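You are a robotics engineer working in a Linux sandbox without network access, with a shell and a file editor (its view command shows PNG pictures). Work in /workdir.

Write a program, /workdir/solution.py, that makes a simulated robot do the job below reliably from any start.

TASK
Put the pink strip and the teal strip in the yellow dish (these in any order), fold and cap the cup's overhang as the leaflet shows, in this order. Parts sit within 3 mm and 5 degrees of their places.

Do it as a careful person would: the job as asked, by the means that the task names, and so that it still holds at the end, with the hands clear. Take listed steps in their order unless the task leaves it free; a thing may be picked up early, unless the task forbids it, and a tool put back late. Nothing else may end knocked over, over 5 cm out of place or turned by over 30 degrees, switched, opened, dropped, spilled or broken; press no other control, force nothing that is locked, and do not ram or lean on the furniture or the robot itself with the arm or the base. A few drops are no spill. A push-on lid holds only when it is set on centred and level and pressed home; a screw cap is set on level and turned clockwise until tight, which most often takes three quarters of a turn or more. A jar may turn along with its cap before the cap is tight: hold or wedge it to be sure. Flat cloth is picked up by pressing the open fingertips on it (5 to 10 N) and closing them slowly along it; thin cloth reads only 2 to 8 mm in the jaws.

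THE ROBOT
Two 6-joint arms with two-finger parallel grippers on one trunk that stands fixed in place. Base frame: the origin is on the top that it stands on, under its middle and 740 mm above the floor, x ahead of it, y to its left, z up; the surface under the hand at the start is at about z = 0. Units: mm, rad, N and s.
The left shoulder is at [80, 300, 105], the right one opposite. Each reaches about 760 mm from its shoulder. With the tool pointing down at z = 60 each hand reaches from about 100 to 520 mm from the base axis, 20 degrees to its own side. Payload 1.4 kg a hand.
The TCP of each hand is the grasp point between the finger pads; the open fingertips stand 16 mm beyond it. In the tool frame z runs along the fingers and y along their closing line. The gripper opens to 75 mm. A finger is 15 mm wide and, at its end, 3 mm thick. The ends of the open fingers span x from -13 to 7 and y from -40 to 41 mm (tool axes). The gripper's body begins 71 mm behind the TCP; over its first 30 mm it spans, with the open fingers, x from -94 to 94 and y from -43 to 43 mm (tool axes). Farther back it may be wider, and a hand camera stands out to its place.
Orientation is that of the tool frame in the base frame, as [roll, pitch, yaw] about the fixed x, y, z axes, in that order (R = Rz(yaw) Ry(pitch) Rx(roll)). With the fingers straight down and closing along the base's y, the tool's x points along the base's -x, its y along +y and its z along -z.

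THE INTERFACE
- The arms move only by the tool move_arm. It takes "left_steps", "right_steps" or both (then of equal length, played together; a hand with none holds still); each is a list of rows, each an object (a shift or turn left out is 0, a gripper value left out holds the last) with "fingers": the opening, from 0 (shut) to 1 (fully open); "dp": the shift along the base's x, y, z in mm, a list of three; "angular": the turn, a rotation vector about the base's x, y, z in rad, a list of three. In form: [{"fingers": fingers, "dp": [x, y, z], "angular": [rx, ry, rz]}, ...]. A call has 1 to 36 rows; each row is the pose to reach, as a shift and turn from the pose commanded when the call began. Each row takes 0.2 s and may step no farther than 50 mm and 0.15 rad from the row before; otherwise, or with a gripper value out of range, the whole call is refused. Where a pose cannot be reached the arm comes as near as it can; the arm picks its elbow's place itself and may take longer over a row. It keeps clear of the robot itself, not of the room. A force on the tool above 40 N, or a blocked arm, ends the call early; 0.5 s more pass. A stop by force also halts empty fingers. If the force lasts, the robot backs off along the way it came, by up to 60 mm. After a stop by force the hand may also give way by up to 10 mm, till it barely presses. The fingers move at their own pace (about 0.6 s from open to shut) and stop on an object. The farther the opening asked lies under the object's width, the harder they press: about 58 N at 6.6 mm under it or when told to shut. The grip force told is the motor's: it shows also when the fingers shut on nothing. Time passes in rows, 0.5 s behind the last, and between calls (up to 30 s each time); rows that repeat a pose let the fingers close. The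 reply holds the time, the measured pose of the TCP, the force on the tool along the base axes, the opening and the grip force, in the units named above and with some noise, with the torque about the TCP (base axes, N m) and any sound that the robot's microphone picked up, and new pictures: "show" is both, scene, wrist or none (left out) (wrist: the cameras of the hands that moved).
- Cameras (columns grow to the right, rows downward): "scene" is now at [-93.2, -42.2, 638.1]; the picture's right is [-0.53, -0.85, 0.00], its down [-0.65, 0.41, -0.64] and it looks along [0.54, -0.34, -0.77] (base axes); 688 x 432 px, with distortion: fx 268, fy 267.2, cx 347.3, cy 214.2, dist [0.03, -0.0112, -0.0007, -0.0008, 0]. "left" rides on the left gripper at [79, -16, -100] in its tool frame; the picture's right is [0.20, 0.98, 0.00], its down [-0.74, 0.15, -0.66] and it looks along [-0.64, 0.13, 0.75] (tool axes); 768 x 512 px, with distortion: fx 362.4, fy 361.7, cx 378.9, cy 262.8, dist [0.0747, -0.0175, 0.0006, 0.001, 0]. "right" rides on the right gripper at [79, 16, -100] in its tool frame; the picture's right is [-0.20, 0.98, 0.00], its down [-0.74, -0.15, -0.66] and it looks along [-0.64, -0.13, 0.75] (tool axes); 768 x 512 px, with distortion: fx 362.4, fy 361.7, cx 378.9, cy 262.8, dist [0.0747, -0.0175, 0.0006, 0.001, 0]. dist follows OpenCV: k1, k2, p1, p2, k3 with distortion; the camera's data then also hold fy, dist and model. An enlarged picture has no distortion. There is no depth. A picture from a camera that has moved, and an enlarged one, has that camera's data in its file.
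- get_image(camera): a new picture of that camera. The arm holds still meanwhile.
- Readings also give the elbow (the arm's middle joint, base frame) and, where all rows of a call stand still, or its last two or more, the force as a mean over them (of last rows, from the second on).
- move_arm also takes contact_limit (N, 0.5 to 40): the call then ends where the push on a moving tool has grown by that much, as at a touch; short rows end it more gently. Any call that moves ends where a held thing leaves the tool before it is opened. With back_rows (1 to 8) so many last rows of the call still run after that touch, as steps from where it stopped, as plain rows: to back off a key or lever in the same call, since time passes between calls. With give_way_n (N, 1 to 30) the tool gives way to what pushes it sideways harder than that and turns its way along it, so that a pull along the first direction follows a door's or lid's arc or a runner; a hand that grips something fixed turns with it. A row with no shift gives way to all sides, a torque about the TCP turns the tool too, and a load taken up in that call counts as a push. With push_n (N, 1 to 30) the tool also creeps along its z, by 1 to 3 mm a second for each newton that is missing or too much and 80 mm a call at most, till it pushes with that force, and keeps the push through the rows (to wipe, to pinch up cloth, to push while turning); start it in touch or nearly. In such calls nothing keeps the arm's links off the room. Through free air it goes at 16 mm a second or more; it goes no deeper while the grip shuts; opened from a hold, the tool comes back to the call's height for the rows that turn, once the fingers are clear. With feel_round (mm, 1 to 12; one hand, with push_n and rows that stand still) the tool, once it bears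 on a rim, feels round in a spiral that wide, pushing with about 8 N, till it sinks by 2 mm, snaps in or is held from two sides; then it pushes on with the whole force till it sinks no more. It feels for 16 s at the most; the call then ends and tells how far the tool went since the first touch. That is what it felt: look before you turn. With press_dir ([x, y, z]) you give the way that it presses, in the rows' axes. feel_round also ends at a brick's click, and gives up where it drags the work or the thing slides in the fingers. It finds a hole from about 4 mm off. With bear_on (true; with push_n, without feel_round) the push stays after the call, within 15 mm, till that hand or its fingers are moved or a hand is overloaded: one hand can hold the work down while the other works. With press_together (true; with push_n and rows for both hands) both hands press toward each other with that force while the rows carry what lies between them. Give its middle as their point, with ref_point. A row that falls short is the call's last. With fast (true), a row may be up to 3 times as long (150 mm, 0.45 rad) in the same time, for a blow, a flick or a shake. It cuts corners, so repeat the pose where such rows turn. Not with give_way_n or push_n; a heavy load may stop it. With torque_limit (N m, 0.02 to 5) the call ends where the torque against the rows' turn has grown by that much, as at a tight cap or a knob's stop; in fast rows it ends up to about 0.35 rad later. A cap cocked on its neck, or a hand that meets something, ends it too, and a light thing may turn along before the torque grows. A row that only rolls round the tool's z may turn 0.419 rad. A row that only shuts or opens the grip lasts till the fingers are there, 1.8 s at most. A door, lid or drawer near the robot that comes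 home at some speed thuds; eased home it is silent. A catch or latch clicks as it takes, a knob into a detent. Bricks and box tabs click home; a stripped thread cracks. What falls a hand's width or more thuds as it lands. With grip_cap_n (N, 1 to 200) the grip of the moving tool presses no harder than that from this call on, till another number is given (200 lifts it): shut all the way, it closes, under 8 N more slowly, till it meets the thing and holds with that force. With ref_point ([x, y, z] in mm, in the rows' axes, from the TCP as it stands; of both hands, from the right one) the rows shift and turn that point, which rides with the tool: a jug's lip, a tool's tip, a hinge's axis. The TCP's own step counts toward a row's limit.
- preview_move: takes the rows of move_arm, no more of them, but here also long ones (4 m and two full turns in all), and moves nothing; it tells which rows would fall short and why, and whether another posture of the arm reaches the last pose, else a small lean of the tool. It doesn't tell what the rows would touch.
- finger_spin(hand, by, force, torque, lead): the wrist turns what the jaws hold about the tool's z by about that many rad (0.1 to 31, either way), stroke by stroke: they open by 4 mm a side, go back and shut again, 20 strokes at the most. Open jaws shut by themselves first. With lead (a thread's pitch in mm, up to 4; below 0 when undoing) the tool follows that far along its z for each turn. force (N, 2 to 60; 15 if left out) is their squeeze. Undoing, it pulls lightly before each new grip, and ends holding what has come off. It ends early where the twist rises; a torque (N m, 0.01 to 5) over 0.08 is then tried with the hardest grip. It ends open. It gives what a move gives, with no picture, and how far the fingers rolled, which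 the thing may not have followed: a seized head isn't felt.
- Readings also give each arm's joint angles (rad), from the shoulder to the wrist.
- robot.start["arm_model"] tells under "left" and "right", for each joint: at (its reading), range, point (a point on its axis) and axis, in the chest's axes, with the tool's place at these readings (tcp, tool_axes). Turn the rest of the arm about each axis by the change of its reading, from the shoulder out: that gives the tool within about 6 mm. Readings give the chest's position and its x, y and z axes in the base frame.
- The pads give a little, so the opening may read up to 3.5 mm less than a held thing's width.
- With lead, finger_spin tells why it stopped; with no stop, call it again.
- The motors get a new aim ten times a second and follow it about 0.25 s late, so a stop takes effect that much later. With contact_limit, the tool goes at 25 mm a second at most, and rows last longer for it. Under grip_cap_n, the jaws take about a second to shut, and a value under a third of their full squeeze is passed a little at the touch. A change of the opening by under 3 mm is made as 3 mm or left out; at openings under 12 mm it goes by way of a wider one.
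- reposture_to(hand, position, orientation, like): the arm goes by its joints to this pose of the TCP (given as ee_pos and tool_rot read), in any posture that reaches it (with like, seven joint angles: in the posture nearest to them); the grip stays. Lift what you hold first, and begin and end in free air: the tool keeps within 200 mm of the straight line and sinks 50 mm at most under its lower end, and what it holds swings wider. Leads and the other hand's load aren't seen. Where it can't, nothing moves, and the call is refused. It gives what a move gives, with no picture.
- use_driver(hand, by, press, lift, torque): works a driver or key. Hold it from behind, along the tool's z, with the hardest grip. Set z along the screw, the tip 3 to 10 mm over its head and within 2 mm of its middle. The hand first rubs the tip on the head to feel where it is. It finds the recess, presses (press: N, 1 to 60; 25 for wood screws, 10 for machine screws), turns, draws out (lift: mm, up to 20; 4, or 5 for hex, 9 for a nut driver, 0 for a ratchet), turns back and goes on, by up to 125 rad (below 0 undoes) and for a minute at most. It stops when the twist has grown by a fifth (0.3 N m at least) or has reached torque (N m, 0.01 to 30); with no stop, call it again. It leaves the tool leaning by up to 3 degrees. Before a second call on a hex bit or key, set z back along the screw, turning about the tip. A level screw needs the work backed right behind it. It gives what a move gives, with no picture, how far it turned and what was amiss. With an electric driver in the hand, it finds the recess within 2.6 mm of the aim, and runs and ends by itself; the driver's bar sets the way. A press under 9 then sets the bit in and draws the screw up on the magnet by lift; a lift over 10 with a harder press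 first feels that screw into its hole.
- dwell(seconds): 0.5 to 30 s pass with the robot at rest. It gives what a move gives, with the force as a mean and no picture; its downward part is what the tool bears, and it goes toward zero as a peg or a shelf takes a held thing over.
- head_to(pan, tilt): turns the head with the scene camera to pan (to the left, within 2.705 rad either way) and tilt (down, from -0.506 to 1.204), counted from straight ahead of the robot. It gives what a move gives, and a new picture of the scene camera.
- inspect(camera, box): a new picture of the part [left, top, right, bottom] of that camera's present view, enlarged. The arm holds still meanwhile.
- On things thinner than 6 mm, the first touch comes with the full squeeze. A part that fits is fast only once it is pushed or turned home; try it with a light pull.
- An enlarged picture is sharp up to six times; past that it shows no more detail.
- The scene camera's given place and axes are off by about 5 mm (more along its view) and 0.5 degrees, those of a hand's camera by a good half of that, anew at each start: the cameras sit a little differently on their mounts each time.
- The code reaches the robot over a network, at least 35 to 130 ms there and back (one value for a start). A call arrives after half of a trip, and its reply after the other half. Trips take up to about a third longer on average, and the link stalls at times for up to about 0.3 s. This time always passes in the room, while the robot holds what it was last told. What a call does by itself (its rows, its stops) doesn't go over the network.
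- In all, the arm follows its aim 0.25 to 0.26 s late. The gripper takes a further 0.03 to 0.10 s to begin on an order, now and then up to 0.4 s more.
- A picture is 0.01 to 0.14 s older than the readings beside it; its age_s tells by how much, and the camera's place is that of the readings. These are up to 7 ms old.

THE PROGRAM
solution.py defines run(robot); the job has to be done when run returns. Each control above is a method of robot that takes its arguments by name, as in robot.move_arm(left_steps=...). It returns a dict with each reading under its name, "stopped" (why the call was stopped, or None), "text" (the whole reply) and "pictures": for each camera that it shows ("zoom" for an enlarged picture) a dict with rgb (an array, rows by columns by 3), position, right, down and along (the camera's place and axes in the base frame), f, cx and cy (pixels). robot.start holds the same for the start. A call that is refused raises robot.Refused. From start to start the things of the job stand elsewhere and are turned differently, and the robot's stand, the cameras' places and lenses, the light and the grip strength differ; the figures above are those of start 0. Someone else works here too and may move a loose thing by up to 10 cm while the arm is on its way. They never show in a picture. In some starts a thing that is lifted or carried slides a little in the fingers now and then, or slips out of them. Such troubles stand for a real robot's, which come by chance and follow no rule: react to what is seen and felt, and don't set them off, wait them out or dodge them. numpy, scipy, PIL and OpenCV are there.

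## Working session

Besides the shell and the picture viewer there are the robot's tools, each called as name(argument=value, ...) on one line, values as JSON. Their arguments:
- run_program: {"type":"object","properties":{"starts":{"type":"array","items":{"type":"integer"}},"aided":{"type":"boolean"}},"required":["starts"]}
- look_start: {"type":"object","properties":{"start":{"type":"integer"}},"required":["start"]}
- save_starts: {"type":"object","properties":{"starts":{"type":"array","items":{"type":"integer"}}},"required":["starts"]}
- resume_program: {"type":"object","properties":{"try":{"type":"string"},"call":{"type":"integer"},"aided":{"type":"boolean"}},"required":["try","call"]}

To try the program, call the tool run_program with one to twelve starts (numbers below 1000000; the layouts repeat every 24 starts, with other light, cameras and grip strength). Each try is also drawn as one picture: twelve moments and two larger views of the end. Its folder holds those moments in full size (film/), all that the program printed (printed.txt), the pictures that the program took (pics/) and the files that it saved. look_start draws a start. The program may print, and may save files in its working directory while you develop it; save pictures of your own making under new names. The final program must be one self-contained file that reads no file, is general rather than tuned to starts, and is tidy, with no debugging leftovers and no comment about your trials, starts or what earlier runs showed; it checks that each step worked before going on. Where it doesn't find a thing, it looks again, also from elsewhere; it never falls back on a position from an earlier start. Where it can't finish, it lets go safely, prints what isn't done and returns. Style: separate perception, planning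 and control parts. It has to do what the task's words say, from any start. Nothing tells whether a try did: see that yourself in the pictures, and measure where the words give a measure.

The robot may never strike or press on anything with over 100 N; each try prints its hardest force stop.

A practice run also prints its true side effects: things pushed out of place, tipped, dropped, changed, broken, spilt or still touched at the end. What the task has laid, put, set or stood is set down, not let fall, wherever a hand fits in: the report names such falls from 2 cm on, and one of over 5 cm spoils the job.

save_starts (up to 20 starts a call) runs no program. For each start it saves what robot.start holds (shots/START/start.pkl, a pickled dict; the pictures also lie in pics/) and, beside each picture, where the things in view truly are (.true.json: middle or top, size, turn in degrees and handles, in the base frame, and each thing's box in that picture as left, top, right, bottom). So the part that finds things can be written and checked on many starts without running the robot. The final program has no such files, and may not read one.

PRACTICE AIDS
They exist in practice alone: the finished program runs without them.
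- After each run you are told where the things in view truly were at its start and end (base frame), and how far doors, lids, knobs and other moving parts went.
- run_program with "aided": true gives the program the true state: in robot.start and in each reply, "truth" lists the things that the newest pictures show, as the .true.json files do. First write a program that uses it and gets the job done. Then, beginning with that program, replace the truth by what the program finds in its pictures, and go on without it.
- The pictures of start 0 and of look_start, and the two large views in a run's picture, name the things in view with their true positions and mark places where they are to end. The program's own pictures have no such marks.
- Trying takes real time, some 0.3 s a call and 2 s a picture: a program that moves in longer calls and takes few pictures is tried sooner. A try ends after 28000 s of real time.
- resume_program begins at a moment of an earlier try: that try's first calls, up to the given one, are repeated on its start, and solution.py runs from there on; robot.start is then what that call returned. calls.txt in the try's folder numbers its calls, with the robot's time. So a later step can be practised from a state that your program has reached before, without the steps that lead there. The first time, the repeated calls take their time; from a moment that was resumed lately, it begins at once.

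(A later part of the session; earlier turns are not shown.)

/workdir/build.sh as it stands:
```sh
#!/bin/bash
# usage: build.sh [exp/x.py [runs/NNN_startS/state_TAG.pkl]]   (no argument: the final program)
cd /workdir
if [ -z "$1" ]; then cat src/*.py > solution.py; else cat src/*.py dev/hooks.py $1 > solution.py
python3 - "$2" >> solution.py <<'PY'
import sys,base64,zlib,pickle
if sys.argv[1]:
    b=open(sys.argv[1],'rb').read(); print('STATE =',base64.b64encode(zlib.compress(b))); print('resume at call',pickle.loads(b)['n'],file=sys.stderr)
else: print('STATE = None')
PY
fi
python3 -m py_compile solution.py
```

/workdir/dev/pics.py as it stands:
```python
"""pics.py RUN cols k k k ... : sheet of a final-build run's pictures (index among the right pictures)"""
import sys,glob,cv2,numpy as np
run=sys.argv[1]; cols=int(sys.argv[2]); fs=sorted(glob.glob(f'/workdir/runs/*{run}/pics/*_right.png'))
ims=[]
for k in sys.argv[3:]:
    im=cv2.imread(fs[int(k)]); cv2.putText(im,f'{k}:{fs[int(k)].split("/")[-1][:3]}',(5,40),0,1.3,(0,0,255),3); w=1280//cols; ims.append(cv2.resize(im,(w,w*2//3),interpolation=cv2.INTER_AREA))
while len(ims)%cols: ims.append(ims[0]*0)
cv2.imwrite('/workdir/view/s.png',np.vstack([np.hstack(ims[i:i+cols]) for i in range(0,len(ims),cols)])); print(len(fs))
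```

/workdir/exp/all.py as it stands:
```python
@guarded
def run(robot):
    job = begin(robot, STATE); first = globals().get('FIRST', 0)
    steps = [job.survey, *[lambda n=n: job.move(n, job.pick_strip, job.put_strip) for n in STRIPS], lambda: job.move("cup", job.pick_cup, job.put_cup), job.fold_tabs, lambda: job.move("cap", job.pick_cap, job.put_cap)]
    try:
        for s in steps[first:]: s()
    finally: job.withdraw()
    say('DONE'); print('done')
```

```bash
cd /workdir && cat src/h_control.py src/e_belief.py
```

```text
# ================================================================ control

LEAST_WIDTH = {"pink": 0.2, "teal": 0.2, "cup": 45, "cap": 45}  # what the jaws read while they hold a thing
GRASP_SPREAD = {"cup": spread(1.5, 1.5), "cap": spread((0.5, 0.5, 1), (1.5, 1.5, 0)),
                **dict.fromkeys(STRIPS, spread((1.5, 0.5, 1.5), (3, 5, 3)))}


class GiveUp(Exception):
    """The job cannot go on."""


class Dropped(Exception):
    """The thing in hand is gone."""


def reading_of(reply):
    return Pose(reply["right_ee_pos"], Rotation.from_euler("xyz", reply["right_tool_rot"]).as_matrix())


class Arm:
    """The right arm and its camera. Poses given to it are true poses, as far as the world is known."""

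    def __init__(self, robot):
        self.robot = robot
        shot = robot.start["pictures"]["right"]
        self.aim = reading_of(robot.start)  # the pose last commanded
        self.lead = Pose()  # from the reading to the command, in free air
        axes = Rotation.from_matrix(np.array([shot["right"], shot["down"], shot["along"]]).T).as_matrix()
        self.world = World(self.aim.inv() * Pose(shot["position"], axes))
        self.sounds = []
        self.load, self.source = None, None  # the thing in hand, and the tool's pose at which it was taken
        self.take(robot.start)

    def take(self, reply):
        self.reply = reply
        self.sounds += re.findall("click|snap", reply["text"])
        motors = np.array(reply["right_joint angles"])[[0, 1, 3, 4, 5, 6]]
        self.world.follow(motors, reading_of(reply), reply["right_gripper_width"])

    @property
    def tool(self):
        return self.world.pose("tool")

    def command_for(self, q):
        pose = tool_at(q - self.world.error(q))
        return Pose(pose.p + self.lead.p, self.lead.R @ pose.R)

    def play(self, commands, opening=None, step=30.0, **options):
        """Run through commanded poses. False if the arm was stopped on the way."""
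        poses = [self.aim]
        for command in commands:
            begin = poses[-1]
            shift, turn = begin.gap(command)
            ends = [joints_for(pose) for pose in (begin, command)]
            swing = 0 if any(q is None for q in ends) else np.abs(ends[1] - ends[0]).max()
            count = 1 + int(max(shift / step, turn / 0.12, swing / 0.13))
            poses += [begin.towards(command, (k + 1) / count) for k in range(count)]
        for first in range(1, len(poses), 36):
            part = poses[first:first + 36]
            rows = [{"dp": (pose.p - self.aim.p).tolist(), "angular": rotvec(pose.R @ self.aim.R.T).tolist()}
                    for pose in part]
            if opening is not None:
                rows[0]["fingers"] = opening / FULL_OPENING
            self.take(self.robot.move_arm(right_steps=rows, **options))
            if self.reply["stopped"] or "out of reach" in self.reply["text"]:
                self.aim, self.lead = self.world.reading, Pose()
                self.check_load()
                return False
            self.aim = part[-1]
            self.check_load()
        return True

    def check_load(self):
        if self.load and self.world.opening < LEAST_WIDTH[self.load]:
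            raise Dropped

    def note_lead(self):
        """Learn how far from their command the soft joints come to rest. Small changes are mostly chance."""
        reading = self.world.reading
        lead = Pose(self.aim.p - reading.p, self.aim.R @ reading.R.T)
        change = self.lead.gap(lead)[0]
        self.lead = self.lead.towards(lead, change ** 2 / (change ** 2 + 2.5 ** 2))

    def slide(self, poses, opening=None, step=12.0, **options):
        """Go straight from pose to pose."""
        joints = [joints_for(pose) for pose in poses]
        if any(q is None for q in joints):
            return False
        return self.play([self.command_for(q) for q in joints + joints[-1:]], opening, step, **options)

    def settle(self, pose, within=2.0, **options):
        """Go straight to a pose in free air, and make up for it where the arm comes to rest beside it."""
        lead = self.lead
        for _ in range(4):
            if not self.slide([pose], **options):
                return False
            self.note_lead()
            if self.lead.gap(lead)[0] > 7:  # something is in the way
                self.lead = lead
                return False
            if self.tool.gap(pose)[0] < within:
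                return True
        return self.tool.gap(pose)[0] < within + 3

    def travel(self, pose, space, opening=None):
        """Go to a pose on a clear route."""
        goal = space.joints(pose)
        route = None if goal is None else space.route(goal)
        if route is None:
            return False
        commands = []
        for a, b in zip(route, route[1:]):
            shift, turn = tool_at(a).gap(tool_at(b))
            count = 1 + int(max(shift / 22, turn / 0.09, np.abs(b - a).max() / 0.08))
            shares = np.arange(1, count + 3) / (count + 2)
            eased = (shares + np.sin(shares * np.pi / 2) ** 2) / 2
            commands += [self.command_for(a + t * (b - a)) for t in eased]
        arrived = self.play(commands + commands[-1:], opening, step=45)
        if arrived:
            self.note_lead()
        return arrived

    def grip(self, opening, **options):
        """Set the fingers and tell the gap that they come to."""
        self.play([self.aim] * 4, opening, **options)
        return self.world.opening

    def press(self, pose, force):
        """Press straight down with the fingertips at this pose, and ease off again."""
        q = joints_for(pose)
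        self.play([self.command_for(bearing_down(q, share * force)) for share in (0, 0.5, 1, 1, 1, 1, 0.5, 0)], step=5)

    def seize(self, name, point, squeeze):
        """Shut the fingers on a thing, which brings a point of it between them. False if they do not meet it."""
        self.grip(0, grip_cap_n=squeeze)
        if self.world.opening >= LEAST_WIDTH[name]:
            self.load, self.source = name, self.tool
            hold = self.tool.inv() * self.world.pose(name)
            self.world.place(name, "tool", hold.shifted(-hold(point) * [0, 1, 0]), GRASP_SPREAD[name])
        return self.load is not None

    def release(self, opening):
        self.load = None
        self.grip(opening)

    def shoot(self):
        return self.robot.get_image(camera="right")["pictures"]["right"]


# ================================================================ perception: what is where

# A joint lies off its motor's reading by a fixed offset, by its sag, and by a play that changes as it moves.
OFFSET_SPREAD = np.array([0, 1.3, 1.2, 1.5, 1.3, 2.5]) * DEG
SAG = np.array([0, 0.55, 0.3, 0.9, 0, 0]) * DEG
PLAY_SPREAD = np.array([0.37, 0.22, 0.45, 0.35, 0.5, 0.4]) * DEG
MOUNT_SPREAD = np.r_[2.2, 2.2, 3.8, np.full(3, 0.35 * DEG)]


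def spread(shift, turn):
    """Standard deviations along and about a frame's axes, from mm and degrees."""
    return np.r_[np.broadcast_to(shift, 3), np.broadcast_to(turn, 3) * DEG]


def levers(q):
    """How much of the arm's weight hangs on each joint, roughly from 0 to 1."""
    upper, fore, wrist, tool = link_frames(q)
    out = [(point - upper.p) @ heading(q[0]) for point in (fore.p, wrist.p, tool((-44, 0, -110)))]
    return np.array([0, (out[1] + out[2]) / 1000, (out[1] + out[2] - 2 * out[0]) / 600, (out[2] - out[1]) / 130, 0, 0])


class World:
    """A Kalman filter over the arm's joint errors and the poses of its camera and of the things.

    Each frame hangs on a parent (None for the table, or "tool"); its error is a twist along its own axes.
    """

    SLOTS = ("offsets", "play", "camera", "rest", "cup", "pink", "teal", "peg", "dish", "cap", "board")

    def __init__(self, mount):
        self.offsets, self.play = np.zeros(6), np.zeros(6)
        self.frames = {}
        self.cup_print = None
        self.doubted = ()  # things that may have been moved anywhere since they were last seen
        self.cov = np.diag(np.r_[OFFSET_SPREAD, PLAY_SPREAD, np.zeros(6 * len(self.SLOTS) - 12)] ** 2)
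        self.motors, self.reading, self.opening = None, None, FULL_OPENING
        self.place("camera", "tool", mount, MOUNT_SPREAD)

    def copy(self):
        other = object.__new__(World)
        other.__dict__.update(self.__dict__, frames=dict(self.frames), cov=self.cov.copy())
        return other

    def slot(self, name):
        first = 6 * self.SLOTS.index(name)
        return slice(first, first + 6)

    def things(self):
        return [name for name in self.frames if name != "camera"]

    def chain(self, name):
        """A frame and all that it hangs on."""
        return [] if name is None else ["tool"] if name == "tool" else [name] + self.chain(self.frames[name][0])

    def riders(self, name):
        """The things that hang on a frame."""
        return [other for other in self.things() if name in self.chain(other)[1:]]

    def place(self, name, parent, pose, deviations):
        self.frames[name] = parent, pose
        self.cov[self.slot(name)] = self.cov[:, self.slot(name)] = 0
        self.loosen(name, deviations)

    def rehang(self, name, parent, deviations):
        self.place(name, parent, self.pose(parent).inv() * self.pose(name), deviations)

    def loosen(self, name, deviations):
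        self.cov[self.slot(name), self.slot(name)] += np.diag(np.square(deviations))

    def forget(self, name):
        for other in self.riders(name) + [name]:
            self.frames.pop(other, None)

    def follow(self, motors, reading, opening):
        """Take in new readings. The farther the joints moved, the less is known of their play."""
        if self.motors is not None:
            kept, play = np.exp(-np.sqrt(np.linalg.norm(motors - self.motors) / 0.8)), self.slot("play")
            self.play = self.play * kept
            self.cov[play] *= kept
            self.cov[:, play] *= kept
            self.loosen("play", PLAY_SPREAD * np.sqrt(1 - kept ** 2))
        self.motors, self.reading, self.opening = motors, reading, opening

    def error(self, q):
        return self.offsets + self.play + SAG * levers(q)

    def joints(self):
        return self.motors + self.error(self.motors)

    def pose(self, name):
        if name is None:
            return Pose()
        if name == "tool":
            return tool_at(self.joints()) * tool_at(self.motors).inv() * self.reading
        parent, pose = self.frames[name]
        return self.pose(parent) * pose

    def view_of(self, name):
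        return self.pose("camera").inv() * self.pose(name)

    def seen_from_camera(self, name):
        """The pieces of a thing, or of the hand, in the camera's frame, but for those of a strip behind the cup."""
        view = self.view_of(name)
        pieces = [view(piece) for piece in (hand_pieces(self.opening) if name == "tool" else PIECES[name])]
        if name in STRIPS and self.frames[name][0] == "cup":
            cup = self.view_of("cup").inv()
            middles = cup([piece.mean(axis=0) for piece in pieces])
            facing = (unit(middles * [1, 1, 0]) * unit(cup.p - middles)).sum(axis=1)
            return [piece for k, piece in enumerate(pieces) if k == 0 or facing[k] > 0.2]
        return pieces

    def corrected(self, change):
        other = self.copy()
        other.change = change
        other.offsets, other.play = self.offsets + change[:6], self.play + change[6:12]
        for name, (parent, pose) in self.frames.items():
            other.frames[name] = parent, pose.nudged(change[self.slot(name)])
        return other

    def slopes(self, name, points, directions):
        """How far points of a thing move along directions, as the camera sees it, with each error."""
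        slopes = np.zeros((len(points), len(self.cov)))
        for sign, frames in ((1, self.chain(name)), (-1, self.chain("camera"))):
            for frame in frames:
                if frame == "tool":
                    moves = np.array([(directions * np.cross(axis, points - point)).sum(axis=1)
                                      for point, axis in zip(*joint_axes(self.joints()))]).T
                    slopes[:, :12] += sign * np.c_[moves, moves]
                else:
                    pose = self.pose(frame)
                    moments = np.cross(points - pose.p, directions)
                    slopes[:, self.slot(frame)] += sign * np.c_[directions @ pose.R, moments @ pose.R]
        return slopes

    def pixel_slopes(self, picture, name, points, across):
        """How far points of a thing (in the camera's frame) move along directions in the picture with each error."""
        depth = np.maximum(points[:, 2:], NEAREST)
        sideways = across * picture.K[[0, 1], [0, 1]] / depth
        directions = np.c_[sideways, -(sideways * points[:, :2] / depth).sum(axis=1)]
        camera = self.pose("camera")
        return self.slopes(name, camera(points), directions @ camera.R.T)

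    def outline_misfit(self, picture, name, pixels):
        """How far pixels lie outside a thing's outline, and how each error changes that."""
        distance, normal, source = nearest_on_outline(picture, self.seen_from_camera(name), pixels)
        return distance, -self.pixel_slopes(picture, name, source, normal)

    def mark_misfit(self, picture, name, marks, pixels):
        """How far marks on a thing show from the given pixels, and how each error changes that."""
        points = self.view_of(name)(marks)
        slopes = self.pixel_slopes(picture, name, points.repeat(2, axis=0), np.tile(np.eye(2), (len(points), 1)))
        return (picture.pixels(points) - pixels).ravel(), slopes

    def doubt(self, slopes):
        """The standard deviation of quantities with these slopes."""
        return np.sqrt(np.maximum(((slopes @ self.cov) * slopes).sum(axis=1), 0))

    def surprise(self, other, name):
        """By how many standard deviations another belief has a thing elsewhere, as seen from the camera."""
        place = self.pose(name).p
        shift = self.pose("camera")(other.view_of(name).p) - place
        slopes = self.slopes(name, np.tile(place, (3, 1)), np.eye(3))
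        return np.sqrt(shift @ np.linalg.solve(slopes @ self.cov @ slopes.T + np.eye(3), shift))

    def fitted(self, misfit, widest, noise, count, start=None):
        """The belief that makes misfit(belief) small, stray measurements aside, beginning at the belief start.

        As neighbouring measurements err alike, all of them together weigh no more than count do.
        """
        size = len(self.cov)
        world, change = (self, np.zeros(size)) if start in (None, self) else (start, start.change)
        first_gate = np.clip(2.5 * self.doubt(misfit(world)[1]) + 3, 4, widest)
        for progress in (0, 0, 0.2, 0.4, 0.6, 0.8, 1, 1):
            distance, slopes = misfit(world)
            gate = first_gate ** (1 - progress) * (3.3 * noise) ** progress
            weight = np.maximum(1 - (distance / gate) ** 2, 0) ** 2
            weight *= min(1, count / max(weight.sum(), 1)) / (0.8 * noise + 0.06 * gate) ** 2
            cov = np.linalg.solve(np.eye(size) + self.cov @ (slopes.T * weight) @ slopes, self.cov)
            change = cov @ (slopes.T * weight) @ (slopes @ change - distance)
            world = self.corrected(change)
        world.cov = (cov + cov.T) / 2
        return world
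```

```bash
cd /workdir && python dev/pics.py 068_start792041 3 50 51 52 53 54 55 56 57 72 && cat dev/hooks.py && cat src/f_find.py
```

```text
85

# ---- dev hooks
import pickle, time, traceback, json
LOG = open('log.txt', 'w'); SHOTS = []; TRUTH = {}
def say(*a): print(*a, file=LOG, flush=True)
np.set_printoptions(precision=1, suppress=True, linewidth=200)
NAMES = {'rest': 'wooden cup rest', 'peg': 'purple cup peg', 'dish': 'yellow dish', 'cap': 'gold foot cap', 'cup': 'slim cup', 'board': 'small pine board'}
def plain(w): return dict(w.__dict__, frames={k: (a, p.p, p.R) for k, (a, p) in w.frames.items()}, reading=(w.reading.p, w.reading.R), cov=w.cov.copy())
def unplain(d):
    w = object.__new__(World); w.doubted = (); w.__dict__.update(d, frames={k: (a, Pose(p, R)) for k, (a, p, R) in d['frames'].items()}, reading=Pose(*d['reading'])); w.cov = np.pad(w.cov, (0, 6 * len(World.SLOTS) - len(w.cov))); return w
class Spy:
    def __init__(s, robot, n=0):
        s.robot = robot; s.start = robot.start; s.Refused = robot.Refused; s.n = n; s.last = robot.start; s.keep(robot.start)
    def keep(s, r):
        if 'right_ee_pos' in r: s.last = r
        for t in r.get('truth', []): TRUTH[t['name']] = t
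        if 'right' in r.get('pictures', {}):
            SHOTS.append(dict(n=s.n, shot=r['pictures']['right'], reply={k: v for k, v in s.last.items() if k != 'pictures'}, truth=dict(TRUTH), seen=[t['name'] for t in r.get('truth', [])]))
    def __getattr__(s, name):
        f = getattr(s.robot, name)
        def call(**kw):
            r = f(**kw); s.n += 1; s.keep(r)
            extra = [l for l in r['text'].splitlines() if not l.startswith(('left_', 'right_', 'chest', 'time_s', 'head pan', 'right joints allow'))]
            if name == 'move_arm' and JOB: a = JOB[0].arm.aim; row = kw['right_steps'][-1]; c = Pose(a.p + row['dp'], rot(row['angular']) @ a.R); rd = reading_of(r); qc = joints_for(c); extra.insert(0, 'off %s' % (rd.p - c.p) + (' dq %s' % ((joints_for(rd) - qc) / DEG * 10).round().astype(int) if qc is not None and joints_for(rd) is not None else ''))
            if name != 'get_image': say('      #%d t%.0f r%d p %s w %.1f/%.0f F %s %s' % (s.n, r['time_s'], len(kw.get('right_steps', [])), np.array(r['right_ee_pos']), r['right_gripper_width'], r['right_gripper_force'], np.array(r['right_contact_force']).round(), ' | '.join(extra + ['STOPPED %s' % r['stopped']] * bool(r['stopped']))[:400]))
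            return r
        return call
def save_shots():
    for s in SHOTS:
        s['shot'] = dict(s['shot'], rgb=cv2.imencode('.jpg', s['shot']['rgb'], [1, 98, cv2.IMWRITE_JPEG_SAMPLING_FACTOR, cv2.IMWRITE_JPEG_SAMPLING_FACTOR_444])[1])
    pickle.dump(SHOTS, open('shots.pkl', 'wb'))
_observed = observed
def observed(world, picture, wanted=None):
    before = plain(world); w, seen, missed = _observed(world, picture, wanted); k = len(SHOTS) - 1
    SHOTS[k]['before'] = before; SHOTS[k]['after'] = plain(w); SHOTS[k]['white'] = JOB[0].white; o = ''
    for n in w.things():
        if n in seen:
            if n in world.frames:
                a, b = (x.pose('tool').inv() * x.pose(n) for x in (world, w)); d, t = a.gap(b); o += ' %s(%.1f,%.1f)' % (n, d, t / DEG)
            else: o += ' %s(new)' % n
            if n in NAMES and NAMES[n] in SHOTS[k]['seen']: o += str((w.pose(n)((0, 0, 6 * (n == 'cap'))) - TRUTH[NAMES[n]]['centre'])[:3 if n in ('cap', 'cup') else 2].round())
    say('    pic %d #%d%s %s' % (k, SHOTS[k]['n'], o, 'MISSED %s' % missed if missed else ''))
    return w, seen, missed
JOB = []; DEPTH = [0]
def traced(cls, name):
    f = getattr(cls, name)
    def g(s, *a, **k):
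        say(' ' * DEPTH[0] + '>', name, *[x for x in a if isinstance(x, (str, int, float))]); DEPTH[0] += 1
        try: r = f(s, *a, **k)
        finally: DEPTH[0] -= 1
        if r is False: say(' ' * DEPTH[0] + '<', name, 'False')
        return r
    setattr(cls, name, g)
for _n, _f in list(vars(Job).items()):
    if callable(_f) and _n not in ('__init__', 'look', 'view', 'learn_print'): traced(Job, _n)
def saving(name):
    f = getattr(Job, name)
    def g(s, *a, **k):
        checkpoint(s, '%s_%s_%d' % (name, a[0] if a and isinstance(a[0], str) else '', s.arm.robot.n)); return f(s, *a, **k)
    setattr(Job, name, g)
for _n in list(vars(Job)):
    if _n.startswith(('pick_', 'put_', 'fold_tabs')): saving(_n)
def checkpoint(job, tag):
    a = job.arm; say('CHECKPOINT', tag, a.robot.n)
    pickle.dump(dict(n=a.robot.n, world=plain(job.world), aim=(a.aim.p, a.aim.R), lead=(a.lead.p, a.lead.R), white=job.white, reply={k: v for k, v in a.reply.items() if k != 'pictures'},
                     extra={k: (v.p, v.R) if isinstance(v, Pose) else v for k, v in vars(job).items() if k not in ('arm', 'white', 'picture')}), open('state_%s.pkl' % tag, 'wb'))
def begin(robot, blob=None):
    if blob is None: job = Job(Spy(robot))
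    else:
        import base64, zlib
        d = pickle.loads(zlib.decompress(base64.b64decode(blob))); job = object.__new__(Job); a = job.arm = object.__new__(Arm); job.white = d['white']; job.__dict__.update(d['extra'])
        a.robot = Spy(robot, d['n']); a.robot.last = d['reply']; a.world = unplain(d['world']); a.aim = Pose(*d['aim']); a.lead = Pose(*d['lead']); a.sounds = []; a.load = next((n for n in a.world.things() if a.world.frames[n][0] == 'tool'), None); a.reply = d['reply']; a.source = a.tool
    JOB[:] = [job]; return job
def guarded(f):
    def run(robot):
        try: f(robot)
        except GiveUp as e: say('GIVEUP', e); print('Not done:', e)
        except Exception: say(traceback.format_exc()); print('EXC', traceback.format_exc()[-300:])
        finally: save_shots(); say('END', json.dumps(TRUTH))
    return run


# ================================================================ perception: finding and following things

TABLE_LOW, TABLE_HIGH = np.array([120.0, -390.0]), np.array([900.0, 20.0])  # where things are looked for
STANDS_AT = {"peg": 0.0, "rest": 0.0, "dish": BOARD_TOP, "cap": BOARD_TOP, "board": 0.0}
FIRST_SPREAD = {"peg": spread((60, 60, 0.1), 0.05), "cap": spread((60, 60, 2.5), (8, 8, 0)),
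                **dict.fromkeys(("rest", "dish", "board"), spread((60, 60, 0.1), (0.05, 0.05, 20)))}
SLIDE_SPREAD = {"cup": spread(2.5, 3), "cap": spread((1.5, 1.5, 3), (5, 5, 0)),
                **dict.fromkeys(STRIPS, spread((3, 0.3, 3), (2, 10, 2)))}
PRINT_SHAPE, PRINT_STEP, PATCH = (320, 170), 0.5, 28  # the cup's print is kept as a map with 0.5 mm a cell


def white_of(shot, camera):
    """The camera's colour cast, from the grey table top."""
    picture = Picture(shot, np.ones(3))
    spots = corners(np.arange(150, 650, 8), np.arange(-360, -100, 8), (0,))
    pixels = picture.pixels(camera.inv()(spots))
    colours = picture.colours_at(pixels[picture.holds(picture.frame, pixels)])
    colours = colours[(colours.min(axis=1) > 60) & (colours.min(axis=1) > 0.7 * colours.max(axis=1))]
    return np.median(colours / colours.mean(axis=1, keepdims=True), axis=0) if len(colours) > 50 else np.ones(3)


def grown(mask, radius):
    return cv2.dilate(mask.astype(np.uint8), cv2.getStructuringElement(cv2.MORPH_ELLIPSE, (2 * radius + 1,) * 2)) > 0


def open_view(world, picture, name, margin=8):
    """The pixels in which nothing known stands in front of a thing."""
    def depth(thing):
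        if "tool" in world.chain(thing):
            return 0
        return np.inf if thing == "board" else np.linalg.norm(np.vstack(world.seen_from_camera(thing)).mean(axis=0))

    region = picture.frame & ~picture.silhouette(world.seen_from_camera("tool"), margin)
    for other in world.things():
        if other not in world.chain(name) and (name in world.chain(other) or depth(other) < depth(name)):
            region &= ~picture.silhouette(world.seen_from_camera(other), 2 if other in STRIPS else 4)
    return region


def agreement(world, picture, name):
    """How much of a thing's expected outline is in view, and how well edges and colour bear it out."""
    pieces, region, mask = world.seen_from_camera(name), open_view(world, picture, name), picture.mask(name)
    shape = picture.silhouette(pieces)
    rim = grown(shape, 1) & ~shape
    border = grown(~mask, 2) & (grown(mask, 3) | grown(picture.edges, 1))
    whole = cv2.arcLength(cv2.convexHull(picture.pixels(np.vstack(pieces)).astype(np.float32)), True)
    shown = (rim & region).sum() / max(min(whole, 2500), rim.sum(), 1)
    outlined = (rim & region & border).sum() / max((rim & region).sum(), 1)
    coloured = (shape & region & grown(mask, 1)).sum() / max((shape & region).sum(), 1)
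    return shown, min(outlined, coloured * (3 if name == "cap" else 1.3))


def fitted_outlines(world, picture, outlines, widest, noise=0.75, start=None):
    """The belief that brings things' outlines onto the given pixels."""
    outlines = {name: pixels[::1 + len(pixels) // 300] for name, pixels in outlines.items() if len(pixels) > 3}

    def misfit(belief):
        misfits = [belief.outline_misfit(picture, name, pixels) for name, pixels in outlines.items()]
        return [np.concatenate(part) for part in zip(*misfits)]

    return world.fitted(misfit, widest, noise, 25 * len(outlines), start) if outlines else world


def followed(world, picture, names, widest=40):
    """The belief after fitting things to the outlines of their colours, near where they are expected."""
    if names == ["cap"]:
        return cap_followed(world, picture)
    fit = world
    for reach in (widest, 8):
        outlines = {}
        for name in names:
            near = open_view(fit, picture, name) & picture.silhouette(fit.seen_from_camera(name), reach)
            outlines[name] = picture.outline(picture.mask(name), near)
        fit = fitted_outlines(world, picture, outlines, reach, start=fit)
    return fit


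def cap_scores(picture, view, shifts, gold, edges):
    """How well the cap, shifted along and tipped about its axes, lays its rims on edges and its wall on its colour."""
    eye = view.inv().p
    ahead, side = np.arctan2(eye[1], eye[0]), np.arccos(CAP_RADIUS / max(np.hypot(*eye[:2]), CAP_RADIUS))
    arcs = (-side, side, 15), (-0.8, 0.8, 9), (-side, side, 2), (side, 2 * np.pi - side, 15)
    near, front, ends, far = (np.array([heading(ahead + angle) for angle in np.linspace(*arc)]) for arc in arcs)
    turns = Rotation.from_rotvec(np.c_[shifts[:, 3:], np.zeros(len(shifts))]).as_matrix()

    def mean_of(image, directions, radius, *heights):
        points = np.vstack([radius * directions + height * UP for height in heights])
        pixels = picture.pixels(view(points @ turns.transpose(0, 2, 1) + shifts[:, None, :3]))
        return map_coordinates(image, [pixels[..., 1], pixels[..., 0]], order=1).mean(axis=1)

    steepness = turns[:, :, 2] @ unit(eye - CAP_HEIGHT * UP)  # bare metal loses its colour where it is seen at a graze
    rims = (mean_of(edges, near, 29.85, 0, 0, 10.5) * 1.5 + mean_of(edges, near, 28.4, CAP_HEIGHT) / 2
            + mean_of(edges, ends, 29.85, 1, 4, 7, 10) + mean_of(edges, far, 28.6, CAP_HEIGHT))
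    inside = (mean_of(gold, front, 29.85, 2, 5, 8)
              + np.clip((steepness - 0.37) * 10, -1, 1) * mean_of(gold, far, 18, CAP_HEIGHT) / 2)
    outside = mean_of(gold, near, 32, -2) + mean_of(gold, ends, 32.5, 3, 8) + mean_of(gold, far, 32, CAP_HEIGHT + 2)
    return rims + inside - outside / 2


def cap_followed(world, picture):
    """The belief after trying the cap in many likely poses, and then fitting it to the edges round the best."""
    pose, region = world.pose("cap"), open_view(world, picture, "cap", 2)
    slopes = world.slopes("cap", pose([[0, 0, 0]] * 3 + [[0, 1, 0], [-1, 0, 0]]), pose.R.T[[0, 1, 2, 2, 2]])
    slopes[3:] -= slopes[2]
    firmness = np.linalg.inv(slopes @ world.cov @ slopes.T + 1e-6 * np.eye(5))
    shift, cov = np.zeros(5), 2.5 * np.linalg.inv(firmness + np.diag(spread(8, 10)[:5] ** -2))
    gold, edges = (picture.mask("cap") - 0.5) * region, (np.tanh(picture.contrast / 0.35) - 0.2) * region
    random = np.random.default_rng(0)
    for blur in (4, 3, 2.2, 1.6, 1.2, 0.9, 0.7, 0.7):
        shifts = random.multivariate_normal(shift, cov, 1200)
        blurred = [cv2.GaussianBlur(image, (0, 0), blur) for image in (gold, edges)]
        scores = cap_scores(picture, world.view_of("cap"), shifts, *blurred)
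        best = shifts[np.argsort(0.01 * ((shifts @ firmness) * shifts).sum(axis=1) - scores)[:60]]
        shift, cov = best.mean(axis=0), 1.8 * np.cov(best.T)
    fit = world.corrected(world.cov @ slopes.T @ firmness @ shift)
    for _ in range(2):
        outline = picture.outline(picture.silhouette(fit.seen_from_camera("cap")), open_view(fit, picture, "cap", 3))
        fit = fitted_outlines(world, picture, {"cap": outline}, 4, 0.6, fit)
    return fit


def with_fingertips(world, picture):
    """The belief after finding the dark fingertips, which tell how the camera sits on the hand."""
    view = world.view_of("tool")
    tips = [view(corners((-22, 14), (y - 12, y + 12), (-2, 24))) for y in (-world.opening / 2, world.opening / 2)]
    region, value = picture.silhouette(tips), picture.hsv[..., 2]
    dark = value < np.sqrt(np.prod(np.percentile(value[region], (10, 75))))
    return fitted_outlines(world, picture, {"tool": picture.outline(dark, region)}, 20, 0.5)


def on_level(picture, camera, pixels, height):
    """Where pixels' rays meet a level plane."""
    rays = picture.rays(pixels) @ camera.R.T
    return camera.p + rays * (height - camera.p[2]) / np.minimum(rays[..., 2:], -1e-3)


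def patches(mask):
    """The largest connected patches of a mask."""
    _, labels, stats, _ = cv2.connectedComponentsWithStats(mask.astype(np.uint8))
    areas = stats[1:, cv2.CC_STAT_AREA]
    return [labels == k + 1 for k in np.argsort(-areas)[:5] if areas[k] > 25]


def rest_by_strips(world, picture):
    """Where the rest may stand, going by the strips on its cup: the teal one lies left of the pink one."""
    strips = [on_level(picture, world.pose("camera"), np.argwhere(patch)[:, ::-1], 75)[:, :2]
              for name in STRIPS for patch in patches(picture.mask(name))[:1]]
    if len(strips) < 2:
        return []
    pink, teal = (strip.mean(axis=0) for strip in strips)
    x, y = np.linalg.eigh(sum(np.cov(strip.T) for strip in strips))[1][:, 1]
    side = np.sign((teal - pink) @ [-y, x])
    middle = Pose([*(pink + teal) / 2, 0], axis_turn(2, np.arctan2(side * y, side * x) - 0.04))
    return [middle * Pose((along, 0, 0)) for along in (0, -15, 15, -30, 30, -45)]


def searched(world, picture, name):
    """Poses at which a thing's shape covers a patch of its colour, the best first."""
    camera, riders = world.pose("camera"), world.riders(name)
    beneath = () if name == "board" else ("rest", "dish", "board")
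    others = [other for other in world.things() if other not in (name, *riders, *beneath)]
    hidden = picture.silhouette(sum((world.seen_from_camera(other) for other in others + ["tool"]), []), 4)
    region = (picture.frame & ~hidden)[::2, ::2]
    mask = picture.mask(name)[::2, ::2] & region
    turns = FIRST_SPREAD[name][5] > 10 * DEG

    def pose_of(x, y, yaw):
        return Pose((x, y, STANDS_AT[name]), axis_turn(2, yaw))

    def overlap(place, patch):
        view = camera.inv() * pose_of(*place)
        shape = picture.silhouette([view(piece) for piece in PIECES[name]], scale=0.5) & region
        wanted = patch | mask & shape
        if name == "rest" and "cup" in riders:
            shape &= ~picture.silhouette([(view * CUP_ON_REST)(PIECES["cup"][0])], scale=0.5)
        return (shape & wanted).sum() / max((shape | wanted).sum(), 1)

    def climb(place, patch):
        best = overlap(place, patch)
        for size in (24, 12, 6, 3):
            moves = np.diag([size, size, size / 100])[:3 if turns else 2]
            for _ in range(8):
                neighbours = place + np.vstack([moves, -moves])
                scores = [overlap(neighbour, patch) for neighbour in neighbours]
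                if max(scores) <= best:
                    break
                best, place = max(scores), neighbours[np.argmax(scores)]
        return best, pose_of(*place[:2], (place[2] + np.pi / 2) % np.pi - np.pi / 2)

    found = []
    for patch in patches(mask):
        spot = on_level(picture, camera, 2 * np.argwhere(patch).mean(axis=0)[::-1], STANDS_AT[name] + MIDDLES[name][2])
        if on_table(spot) and unit(camera.p - spot)[2] > 0.2:
            found += [climb(np.r_[spot[:2], yaw], patch) for yaw in (degrees(-60, 60, 40) if turns else [0.0])]
    return [pose for score, pose in sorted(found, key=lambda pair: -pair[0]) if score > 0.55]


def on_table(point):
    return np.all(point[:2] > TABLE_LOW) and np.all(point[:2] < TABLE_HIGH)


def found_anew(world, picture, name, best):
    """The belief after finding a thing anywhere in the picture; None unless it shows and agrees better than best."""
    first = name not in world.frames
    strips = [strip for strip in STRIPS if name == "rest" and (first or strip in world.riders(name))]
    poses = rest_by_strips(world, picture) if len(strips) == 2 else []
    if not (first and strips):
        poses += searched(world, picture, name)
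    if name == "rest" and not first:  # the board is of the same wood
        poses = [pose for pose in poses if pose.gap(world.pose(name))[0] < 160]
    found = None
    for pose in poses[:3 + 3 * len(strips)]:
        fit = world.copy()
        fit.place(name, None, pose, FIRST_SPREAD[name])
        if first and strips:
            fit.place("cup", "rest", CUP_ON_REST, spread((0.3, 0.3, 1.5), (0.2, 0.2, 3)))
            for strip in strips:
                fit.place(strip, "cup", STRIP_SHAPES[strip].on_cup, spread(0.5, 0.7))
        fit = followed(fit, picture, [*strips, name], 30 if strips else 14)
        shown, shares = np.transpose([agreement(fit, picture, member) for member in (*strips, name)])
        whole = shown[-1] > (0.3 if name in ("rest", "board") else 0.55) and (not first or np.all(shown[:-1] > 0.5))
        if shown[-1] > 0.25 and on_table(fit.pose(name).p) and shares[-1] > best and np.all(shares[shown > 0.5] > 0.7):
            best, found = shares[-1] + 0.01, fit if whole else None
    return found


def cup_surface(rows, columns):
    """Points on the cup's side, from their places in its unrolled print."""
    angle = (np.asarray(columns) - PRINT_SHAPE[1] / 2) * PRINT_STEP / CUP_RADIUS
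    along = (rows - PRINT_SHAPE[0] / 2) * PRINT_STEP
    return np.stack([CUP_RADIUS * np.cos(angle), CUP_RADIUS * np.sin(angle), along], axis=-1)


def unrolled(world, picture):
    """The pattern on the cup's side, laid flat, and where the picture shows it well."""
    view, surface = world.view_of("cup"), cup_surface(*np.indices(PRINT_SHAPE))
    points = view(surface)
    facing = -(unit(points) * ((surface * [1, 1, 0]) @ view.R.T)).sum(axis=-1) / CUP_RADIUS
    pixels = picture.pixels(points)
    shown = (facing > 0.3) & (points[..., 2] < 450 * facing) & picture.holds(open_view(world, picture, "cup"), pixels)
    weight = shown[..., None] * np.ones(3, np.float32)
    shades = cv2.GaussianBlur(np.log(picture.colours_at(pixels) + 12), (0, 0), 1)
    ground = cv2.GaussianBlur(shades * weight, (0, 0), 7) / (cv2.GaussianBlur(weight, (0, 0), 7) + 1e-4)
    return np.clip(shades - ground, -0.4, 0.3) * weight, shown


def peak_of(scores):
    """Where a row of scores is highest, to a part of a step."""
    k = int(np.clip(np.argmax(scores), 1, len(scores) - 2))
    a, b, c = scores[k - 1:k + 2]
    return k + np.clip((c - a) / max(4 * b - 2 * a - 2 * c, 1e-9), -1, 1)


def print_marks(world, picture, reach):
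    """Marks of the cup's remembered print, the pixels at which they show, and how many were in view."""
    (pattern, known), (current, shown) = world.cup_print, unrolled(world, picture)
    current = np.pad(current, ((reach, reach), (reach, reach), (0, 0)))
    places, shifts, tried = [], [], 0
    for row, column in itertools.product(range(0, PRINT_SHAPE[0] - PATCH, 16), range(0, PRINT_SHAPE[1] - PATCH, 14)):
        patch = np.s_[row:row + PATCH, column:column + PATCH]
        if known[patch].mean() > 0.75 and shown[patch].mean() > 0.9 and pattern[patch].std() > 0.06:
            tried += 1
            window = current[row:row + PATCH + 2 * reach, column:column + PATCH + 2 * reach]
            scores = cv2.matchTemplate(window, pattern[patch], cv2.TM_CCOEFF_NORMED)
            if scores.max() > 0.6:
                places.append(np.array([row, column]) + (PATCH - 1) / 2)
                shifts.append([peak_of(scores.max(axis=1)) - reach, peak_of(scores.max(axis=0)) - reach])
    places, shifts = np.reshape(places, (-1, 2)), np.reshape(shifts, (-1, 2))
    view = world.view_of("cup")
    return cup_surface(*places.T), picture.pixels(view(cup_surface(*(places + shifts).T))), tried


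def cup_sides(world, picture):
    """Points on the cup's two straight edges, found within a few pixels of where they are expected."""
    view, region = world.view_of("cup"), open_view(world, picture, "cup")
    eye, steps, found = view.inv().p, np.arange(-4.5, 4.6, 0.5), []
    for side, z in itertools.product((-1, 1), np.arange(-78, 70, 13)):
        angle = np.arctan2(eye[1], eye[0]) + side * np.arccos(CUP_RADIUS / max(np.hypot(*eye[:2]), CUP_RADIUS))
        line = picture.pixels(view(CUP_RADIUS * heading(angle) + np.outer(z + np.arange(0, 13, 0.5), UP)))
        if picture.holds(region, line).all():
            across = unit(line[-1] - line[0])[::-1] * [1, -1]
            colours = picture.colours_at(line[:, None] + steps[:, None] * across)
            strength = np.linalg.norm(np.median(colours[:, 3:] - colours[:, :-3], axis=0), axis=1)
            if strength.max() > 7 and 0 < strength.argmax() < len(strength) - 1:
                found.append(line.mean(axis=0) + (steps[0] + 0.5 * (peak_of(strength) + 1.5)) * across)
    return np.reshape(found, (-1, 2))


def with_cup(world, picture):
    """The belief after fitting the cup to its print and its sides, how many marks were in view and how many agree."""
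    tried = agreeing = 0
    if world.cup_print is not None:
        fit = world
        for reach in (36, 16, 5):
            marks, pixels, tried = print_marks(fit, picture, reach)
            if len(marks) < 5:
                return world, tried, 0
            fit = world.fitted(lambda belief: belief.mark_misfit(picture, "cup", marks, pixels), 90, 1.2, 25, fit)
        agreeing = (np.abs(fit.mark_misfit(picture, "cup", marks, pixels)[0]).reshape(-1, 2).max(axis=1) < 2.5).sum()
        if agreeing < max(5, 0.3 * tried):
            return world, tried, 0
        world = fit
    return fitted_outlines(world, picture, {"cup": cup_sides(world, picture)}, 5, 0.6), tried, agreeing


def remember_print(world, picture, afresh=False):
    """Add what the picture shows of the cup's print to what is known of it, or put it in its stead."""
    pattern, shown = unrolled(world, picture)
    if not afresh:
        old, known = world.cup_print
        pattern, shown = np.where(known[..., None], old, pattern), shown | known
    if shown.mean() > 0.15:
        world.cup_print = pattern, shown


def lies_in_dish(world, picture, name):
    """Whether a strip's tint shows within the dish's rim."""
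    rim = world.view_of("dish")(rounded_rectangle(DISH_HALF - 6, 13, DISH_RIM))
    hues = picture.hsv[picture.silhouette([rim]) & open_view(world, picture, "dish") & (picture.hsv[..., 1] > 0.25), 0]
    first, last = TINTS[name]
    return len(hues) > 0 and ((hues - np.median(hues) - first) % 360 < last - first).sum() > 15


def tracked(world, picture, name):
    """The belief after fitting a thing near where it is expected. If that goes badly, it may have slid or moved."""
    fit, held = followed(world, picture, [name]), name in world.riders("tool")
    shown, share = agreement(fit, picture, name)
    strained = world.surprise(fit, name) > (4 if held else 3)
    if (share < 0.85 or strained) and (held or name in STANDS_AT and shown > 0.3):
        loose = world.copy()
        loose.loosen(name, SLIDE_SPREAD[name] if held or world.frames[name][0] else FIRST_SPREAD[name] / 3)
        loose = followed(loose, picture, [name])
        if agreement(loose, picture, name)[1] > (share - 0.02 if strained else max(share + 0.08, 0.85)):
            return loose
    return fit


def thing_observed(world, picture, name, wanted):
    """The belief after looking for a thing by its colour, and whether it showed: None if it was not expected in view.

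    It is searched in the whole picture if it is unknown or missing, or if it is wanted and fits poorly.
    """
    fit, showed, share = world, None, 0
    if name in world.frames and agreement(world, picture, name)[0] > (0.35 if name == "dish" else 0.15):
        near = tracked(world, picture, name)
        shown, share = agreement(near, picture, name)
        if share > 0.65:
            fit, showed = near, True
        elif shown > (0.22 if name == "rest" else 0.4):
            showed = False
    good = 0.85 if name == "rest" else 0.72  # the rest's long sides also agree when it is shifted along them
    sought = wanted and share < good or showed is False or name not in world.frames
    if sought and name in STANDS_AT and name not in world.riders("tool"):
        anew = found_anew(world, picture, name, good)
        if anew is not None:
            return anew, True
    return fit, showed


def cup_observed(world, picture, wanted):
    """The belief after looking for the cup by its print, and whether it showed: None if it was not expected in view.

    Where it is wanted and missing from its peg's place, it is tried wherever the two may have been moved.
    """
    if "cup" not in world.frames:
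        return world, None
    if "cup" in world.riders("tool"):
        world.loosen("cup", SLIDE_SPREAD["cup"])
    fit, tried, agreeing = with_cup(world, picture)
    if wanted and not agreeing and "cup" in world.riders("peg"):
        for shift in corners(np.arange(-100, 101, 25), np.arange(-100, 101, 25), (0,)):
            moved = world.copy()
            moved.place("peg", None, world.pose("peg").shifted(shift), spread((12, 12, 0.1), (0.05, 0.05, 10)))
            moved, _, count = with_cup(moved, picture)
            if count > max(agreeing, 9):
                fit, agreeing = moved, count
    if agreeing:
        remember_print(fit, picture)
    return fit, True if agreeing else False if tried > 12 else None


def observed(world, picture, wanted=None):
    """The belief after a picture, the things that it showed, and those that were not where expected.

    The cup's print is the surest guide, so it goes first, and once more at the end if it fails. The wanted thing
    is next, and the peg is always wanted, as it stands tall in the arm's way.
    """
    showed = {}
    world, showed["cup"] = cup_observed(world, picture, False)
    for name in (wanted, "peg", "dish", "rest", "cap", *STRIPS):
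        if name is not None and name not in showed:
            world, showed[name] = thing_observed(world, picture, name, name in (wanted, "peg"))
    if not showed["cup"]:
        world, showed["cup"] = cup_observed(world, picture, wanted == "cup")
    return world, {name for name in showed if showed[name]}, {name for name in showed if showed[name] is False}
```

View /workdir/view/s.png

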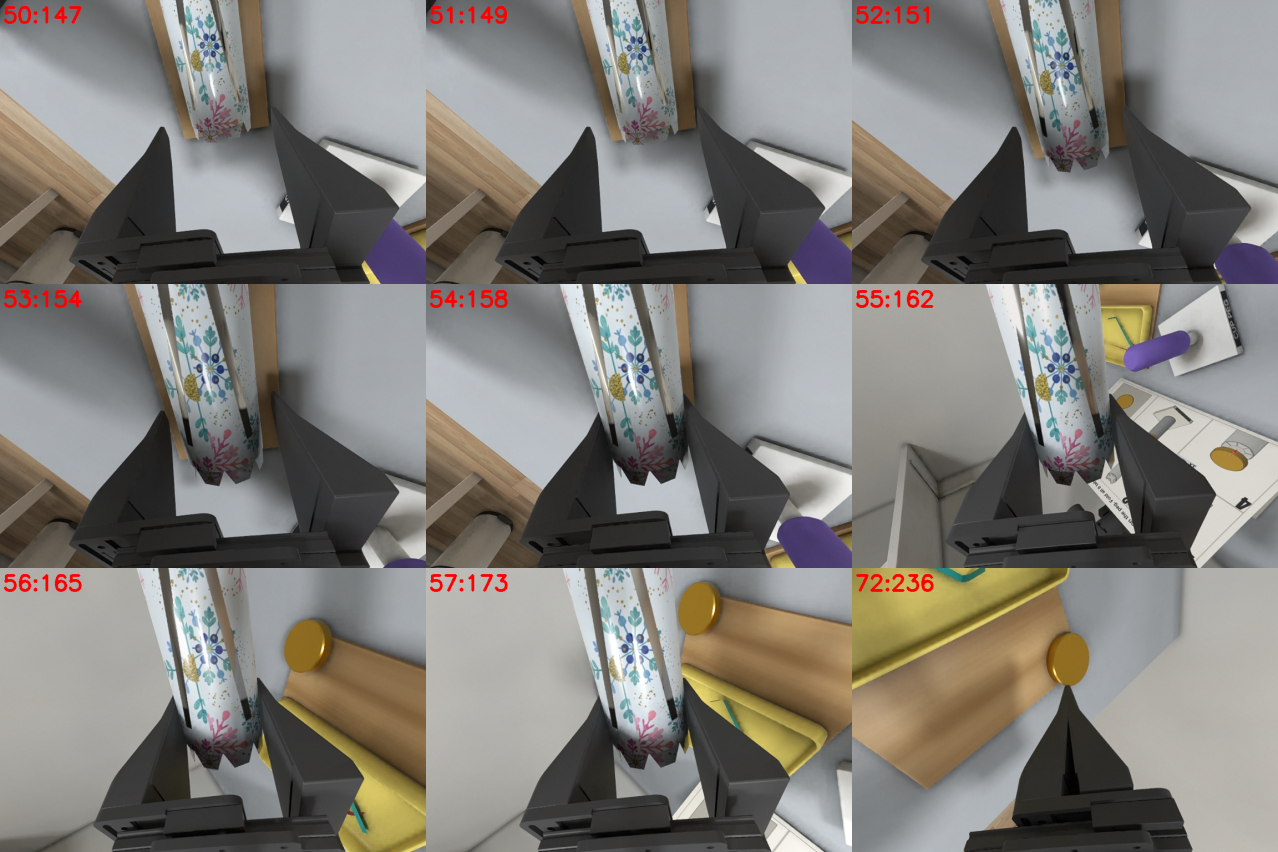

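```bash
cd /workdir && ./build.sh exp/all.py; python dev/pics.py 068_start341597 2 14 25
```

```text
56
```

View /workdir/view/s.png

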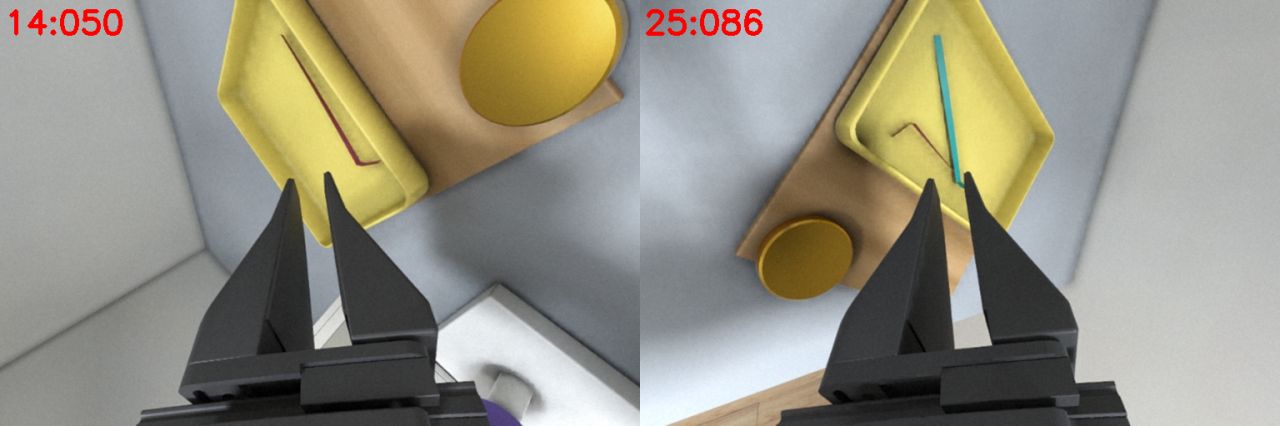

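run_program(starts=[792041], aided=true)

```text
start 792041: the program ran to its end; ended at 558 s after 231 calls; force stops 0; side effects: none; picture: runs/069_start792041/film.png
truly, at the start (base frame, mm): pink strip middle [214.0, -159.0, 84.0], turned -33.0 degrees; dish top [686.0, -109.0, 12.0], turned 1.0 degrees; teal strip middle [234.0, -135.0, 82.0], turned 161.0 degrees; purple cup peg middle [478.0, -127.0, 91.0], turned -56.0 degrees; slim cup middle [217.0, -146.0, 50.0], turned -116.0 degrees; gold foot cap middle [780.0, -254.0, 13.0], turned 178.0 degrees; fifth vinyl tab middle [292.0, -193.0, 73.0], turned to -4.0 degrees (shut 90.0, open 0.0); fourth vinyl tab middle [300.0, -176.0, 73.0], turned to -4.0 degrees (shut 90.0, open 0.0); leaflet middle [464.0, 115.0, 133.0], turned -2.0 degrees; wooden cup rest middle [222.0, -149.0, 23.0], turned -26.0 degrees; small pine board middle [687.0, -155.0, 4.0], turned 1.0 degrees; yellow dish middle [686.0, -109.0, 23.0], turned 1.0 degrees
truly, at the end (base frame, mm): pink strip middle [682.0, -107.0, 15.0], turned -1.0 degrees; dish top [679.0, -104.0, 12.0], turned -3.0 degrees; teal strip middle [662.0, -98.0, 20.0], turned 135.0 degrees; purple cup peg middle [478.0, -127.0, 91.0], turned -56.0 degrees; slim cup middle [479.0, -127.0, 113.0], turned -67.0 degrees; gold foot cap middle [724.0, -286.0, 12.0], turned -131.0 degrees; fifth vinyl tab middle [465.0, -141.0, 196.0], turned to 90.0 degrees (shut 90.0, open 0.0); fourth vinyl tab middle [459.0, -127.0, 196.0], turned to 90.0 degrees (shut 90.0, open 0.0); sixth vinyl tab middle [479.0, -147.0, 196.0], turned to 90.0 degrees (shut 90.0, open 0.0); third vinyl tab middle [464.0, -113.0, 196.0], turned to 90.0 degrees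 (shut 90.0, open 0.0); seventh vinyl tab middle [493.0, -141.0, 196.0], turned to 90.0 degrees (shut 90.0, open 0.0); second vinyl tab middle [479.0, -106.0, 196.0], turned to 90.0 degrees (shut 90.0, open 0.0); eighth vinyl tab middle [499.0, -126.0, 196.0], turned to 90.0 degrees (shut 90.0, open 0.0); first vinyl tab middle [493.0, -112.0, 196.0], turned to 90.0 degrees (shut 90.0, open 0.0); leaflet middle [464.0, 115.0, 133.0], turned -2.0 degrees; wooden cup rest middle [222.0, -150.0, 23.0], turned -26.0 degrees
truly, parts that move: fifth vinyl tab turns from 90 (shut) to 0 (open) degrees: -4 at the start, -4 to 90 on the way, 90 at the end; fourth vinyl tab turns from 90 (shut) to 0 (open) degrees: -4 at the start, -4 to 90 on the way, 90 at the end; third vinyl tab turns from 90 (shut) to 0 (open) degrees: -4 at the start, -4 to 90 on the way, 90 at the end; sixth vinyl tab turns from 90 (shut) to 0 (open) degrees: -4 at the start, -4 to 90 on the way, 90 at the end; seventh vinyl tab turns from 90 (shut) to 0 (open) degrees: -4 at the start, -4 to 90 on the way, 90 at the end; eighth vinyl tab turns from 90 (shut) to 0 (open) degrees: -4 at the start, -4 to 90 on the way, 90 at the end; second vinyl tab turns from 90 (shut) to 0 (open) degrees: -4 at the start, -4 to 90 on the way, 90 at the end; first vinyl tab turns from 90 (shut) to 0 (open) degrees: -4 at the start, -4 to 90 on the way, 90 at the end
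Not done: the cap could not be put in its place
```

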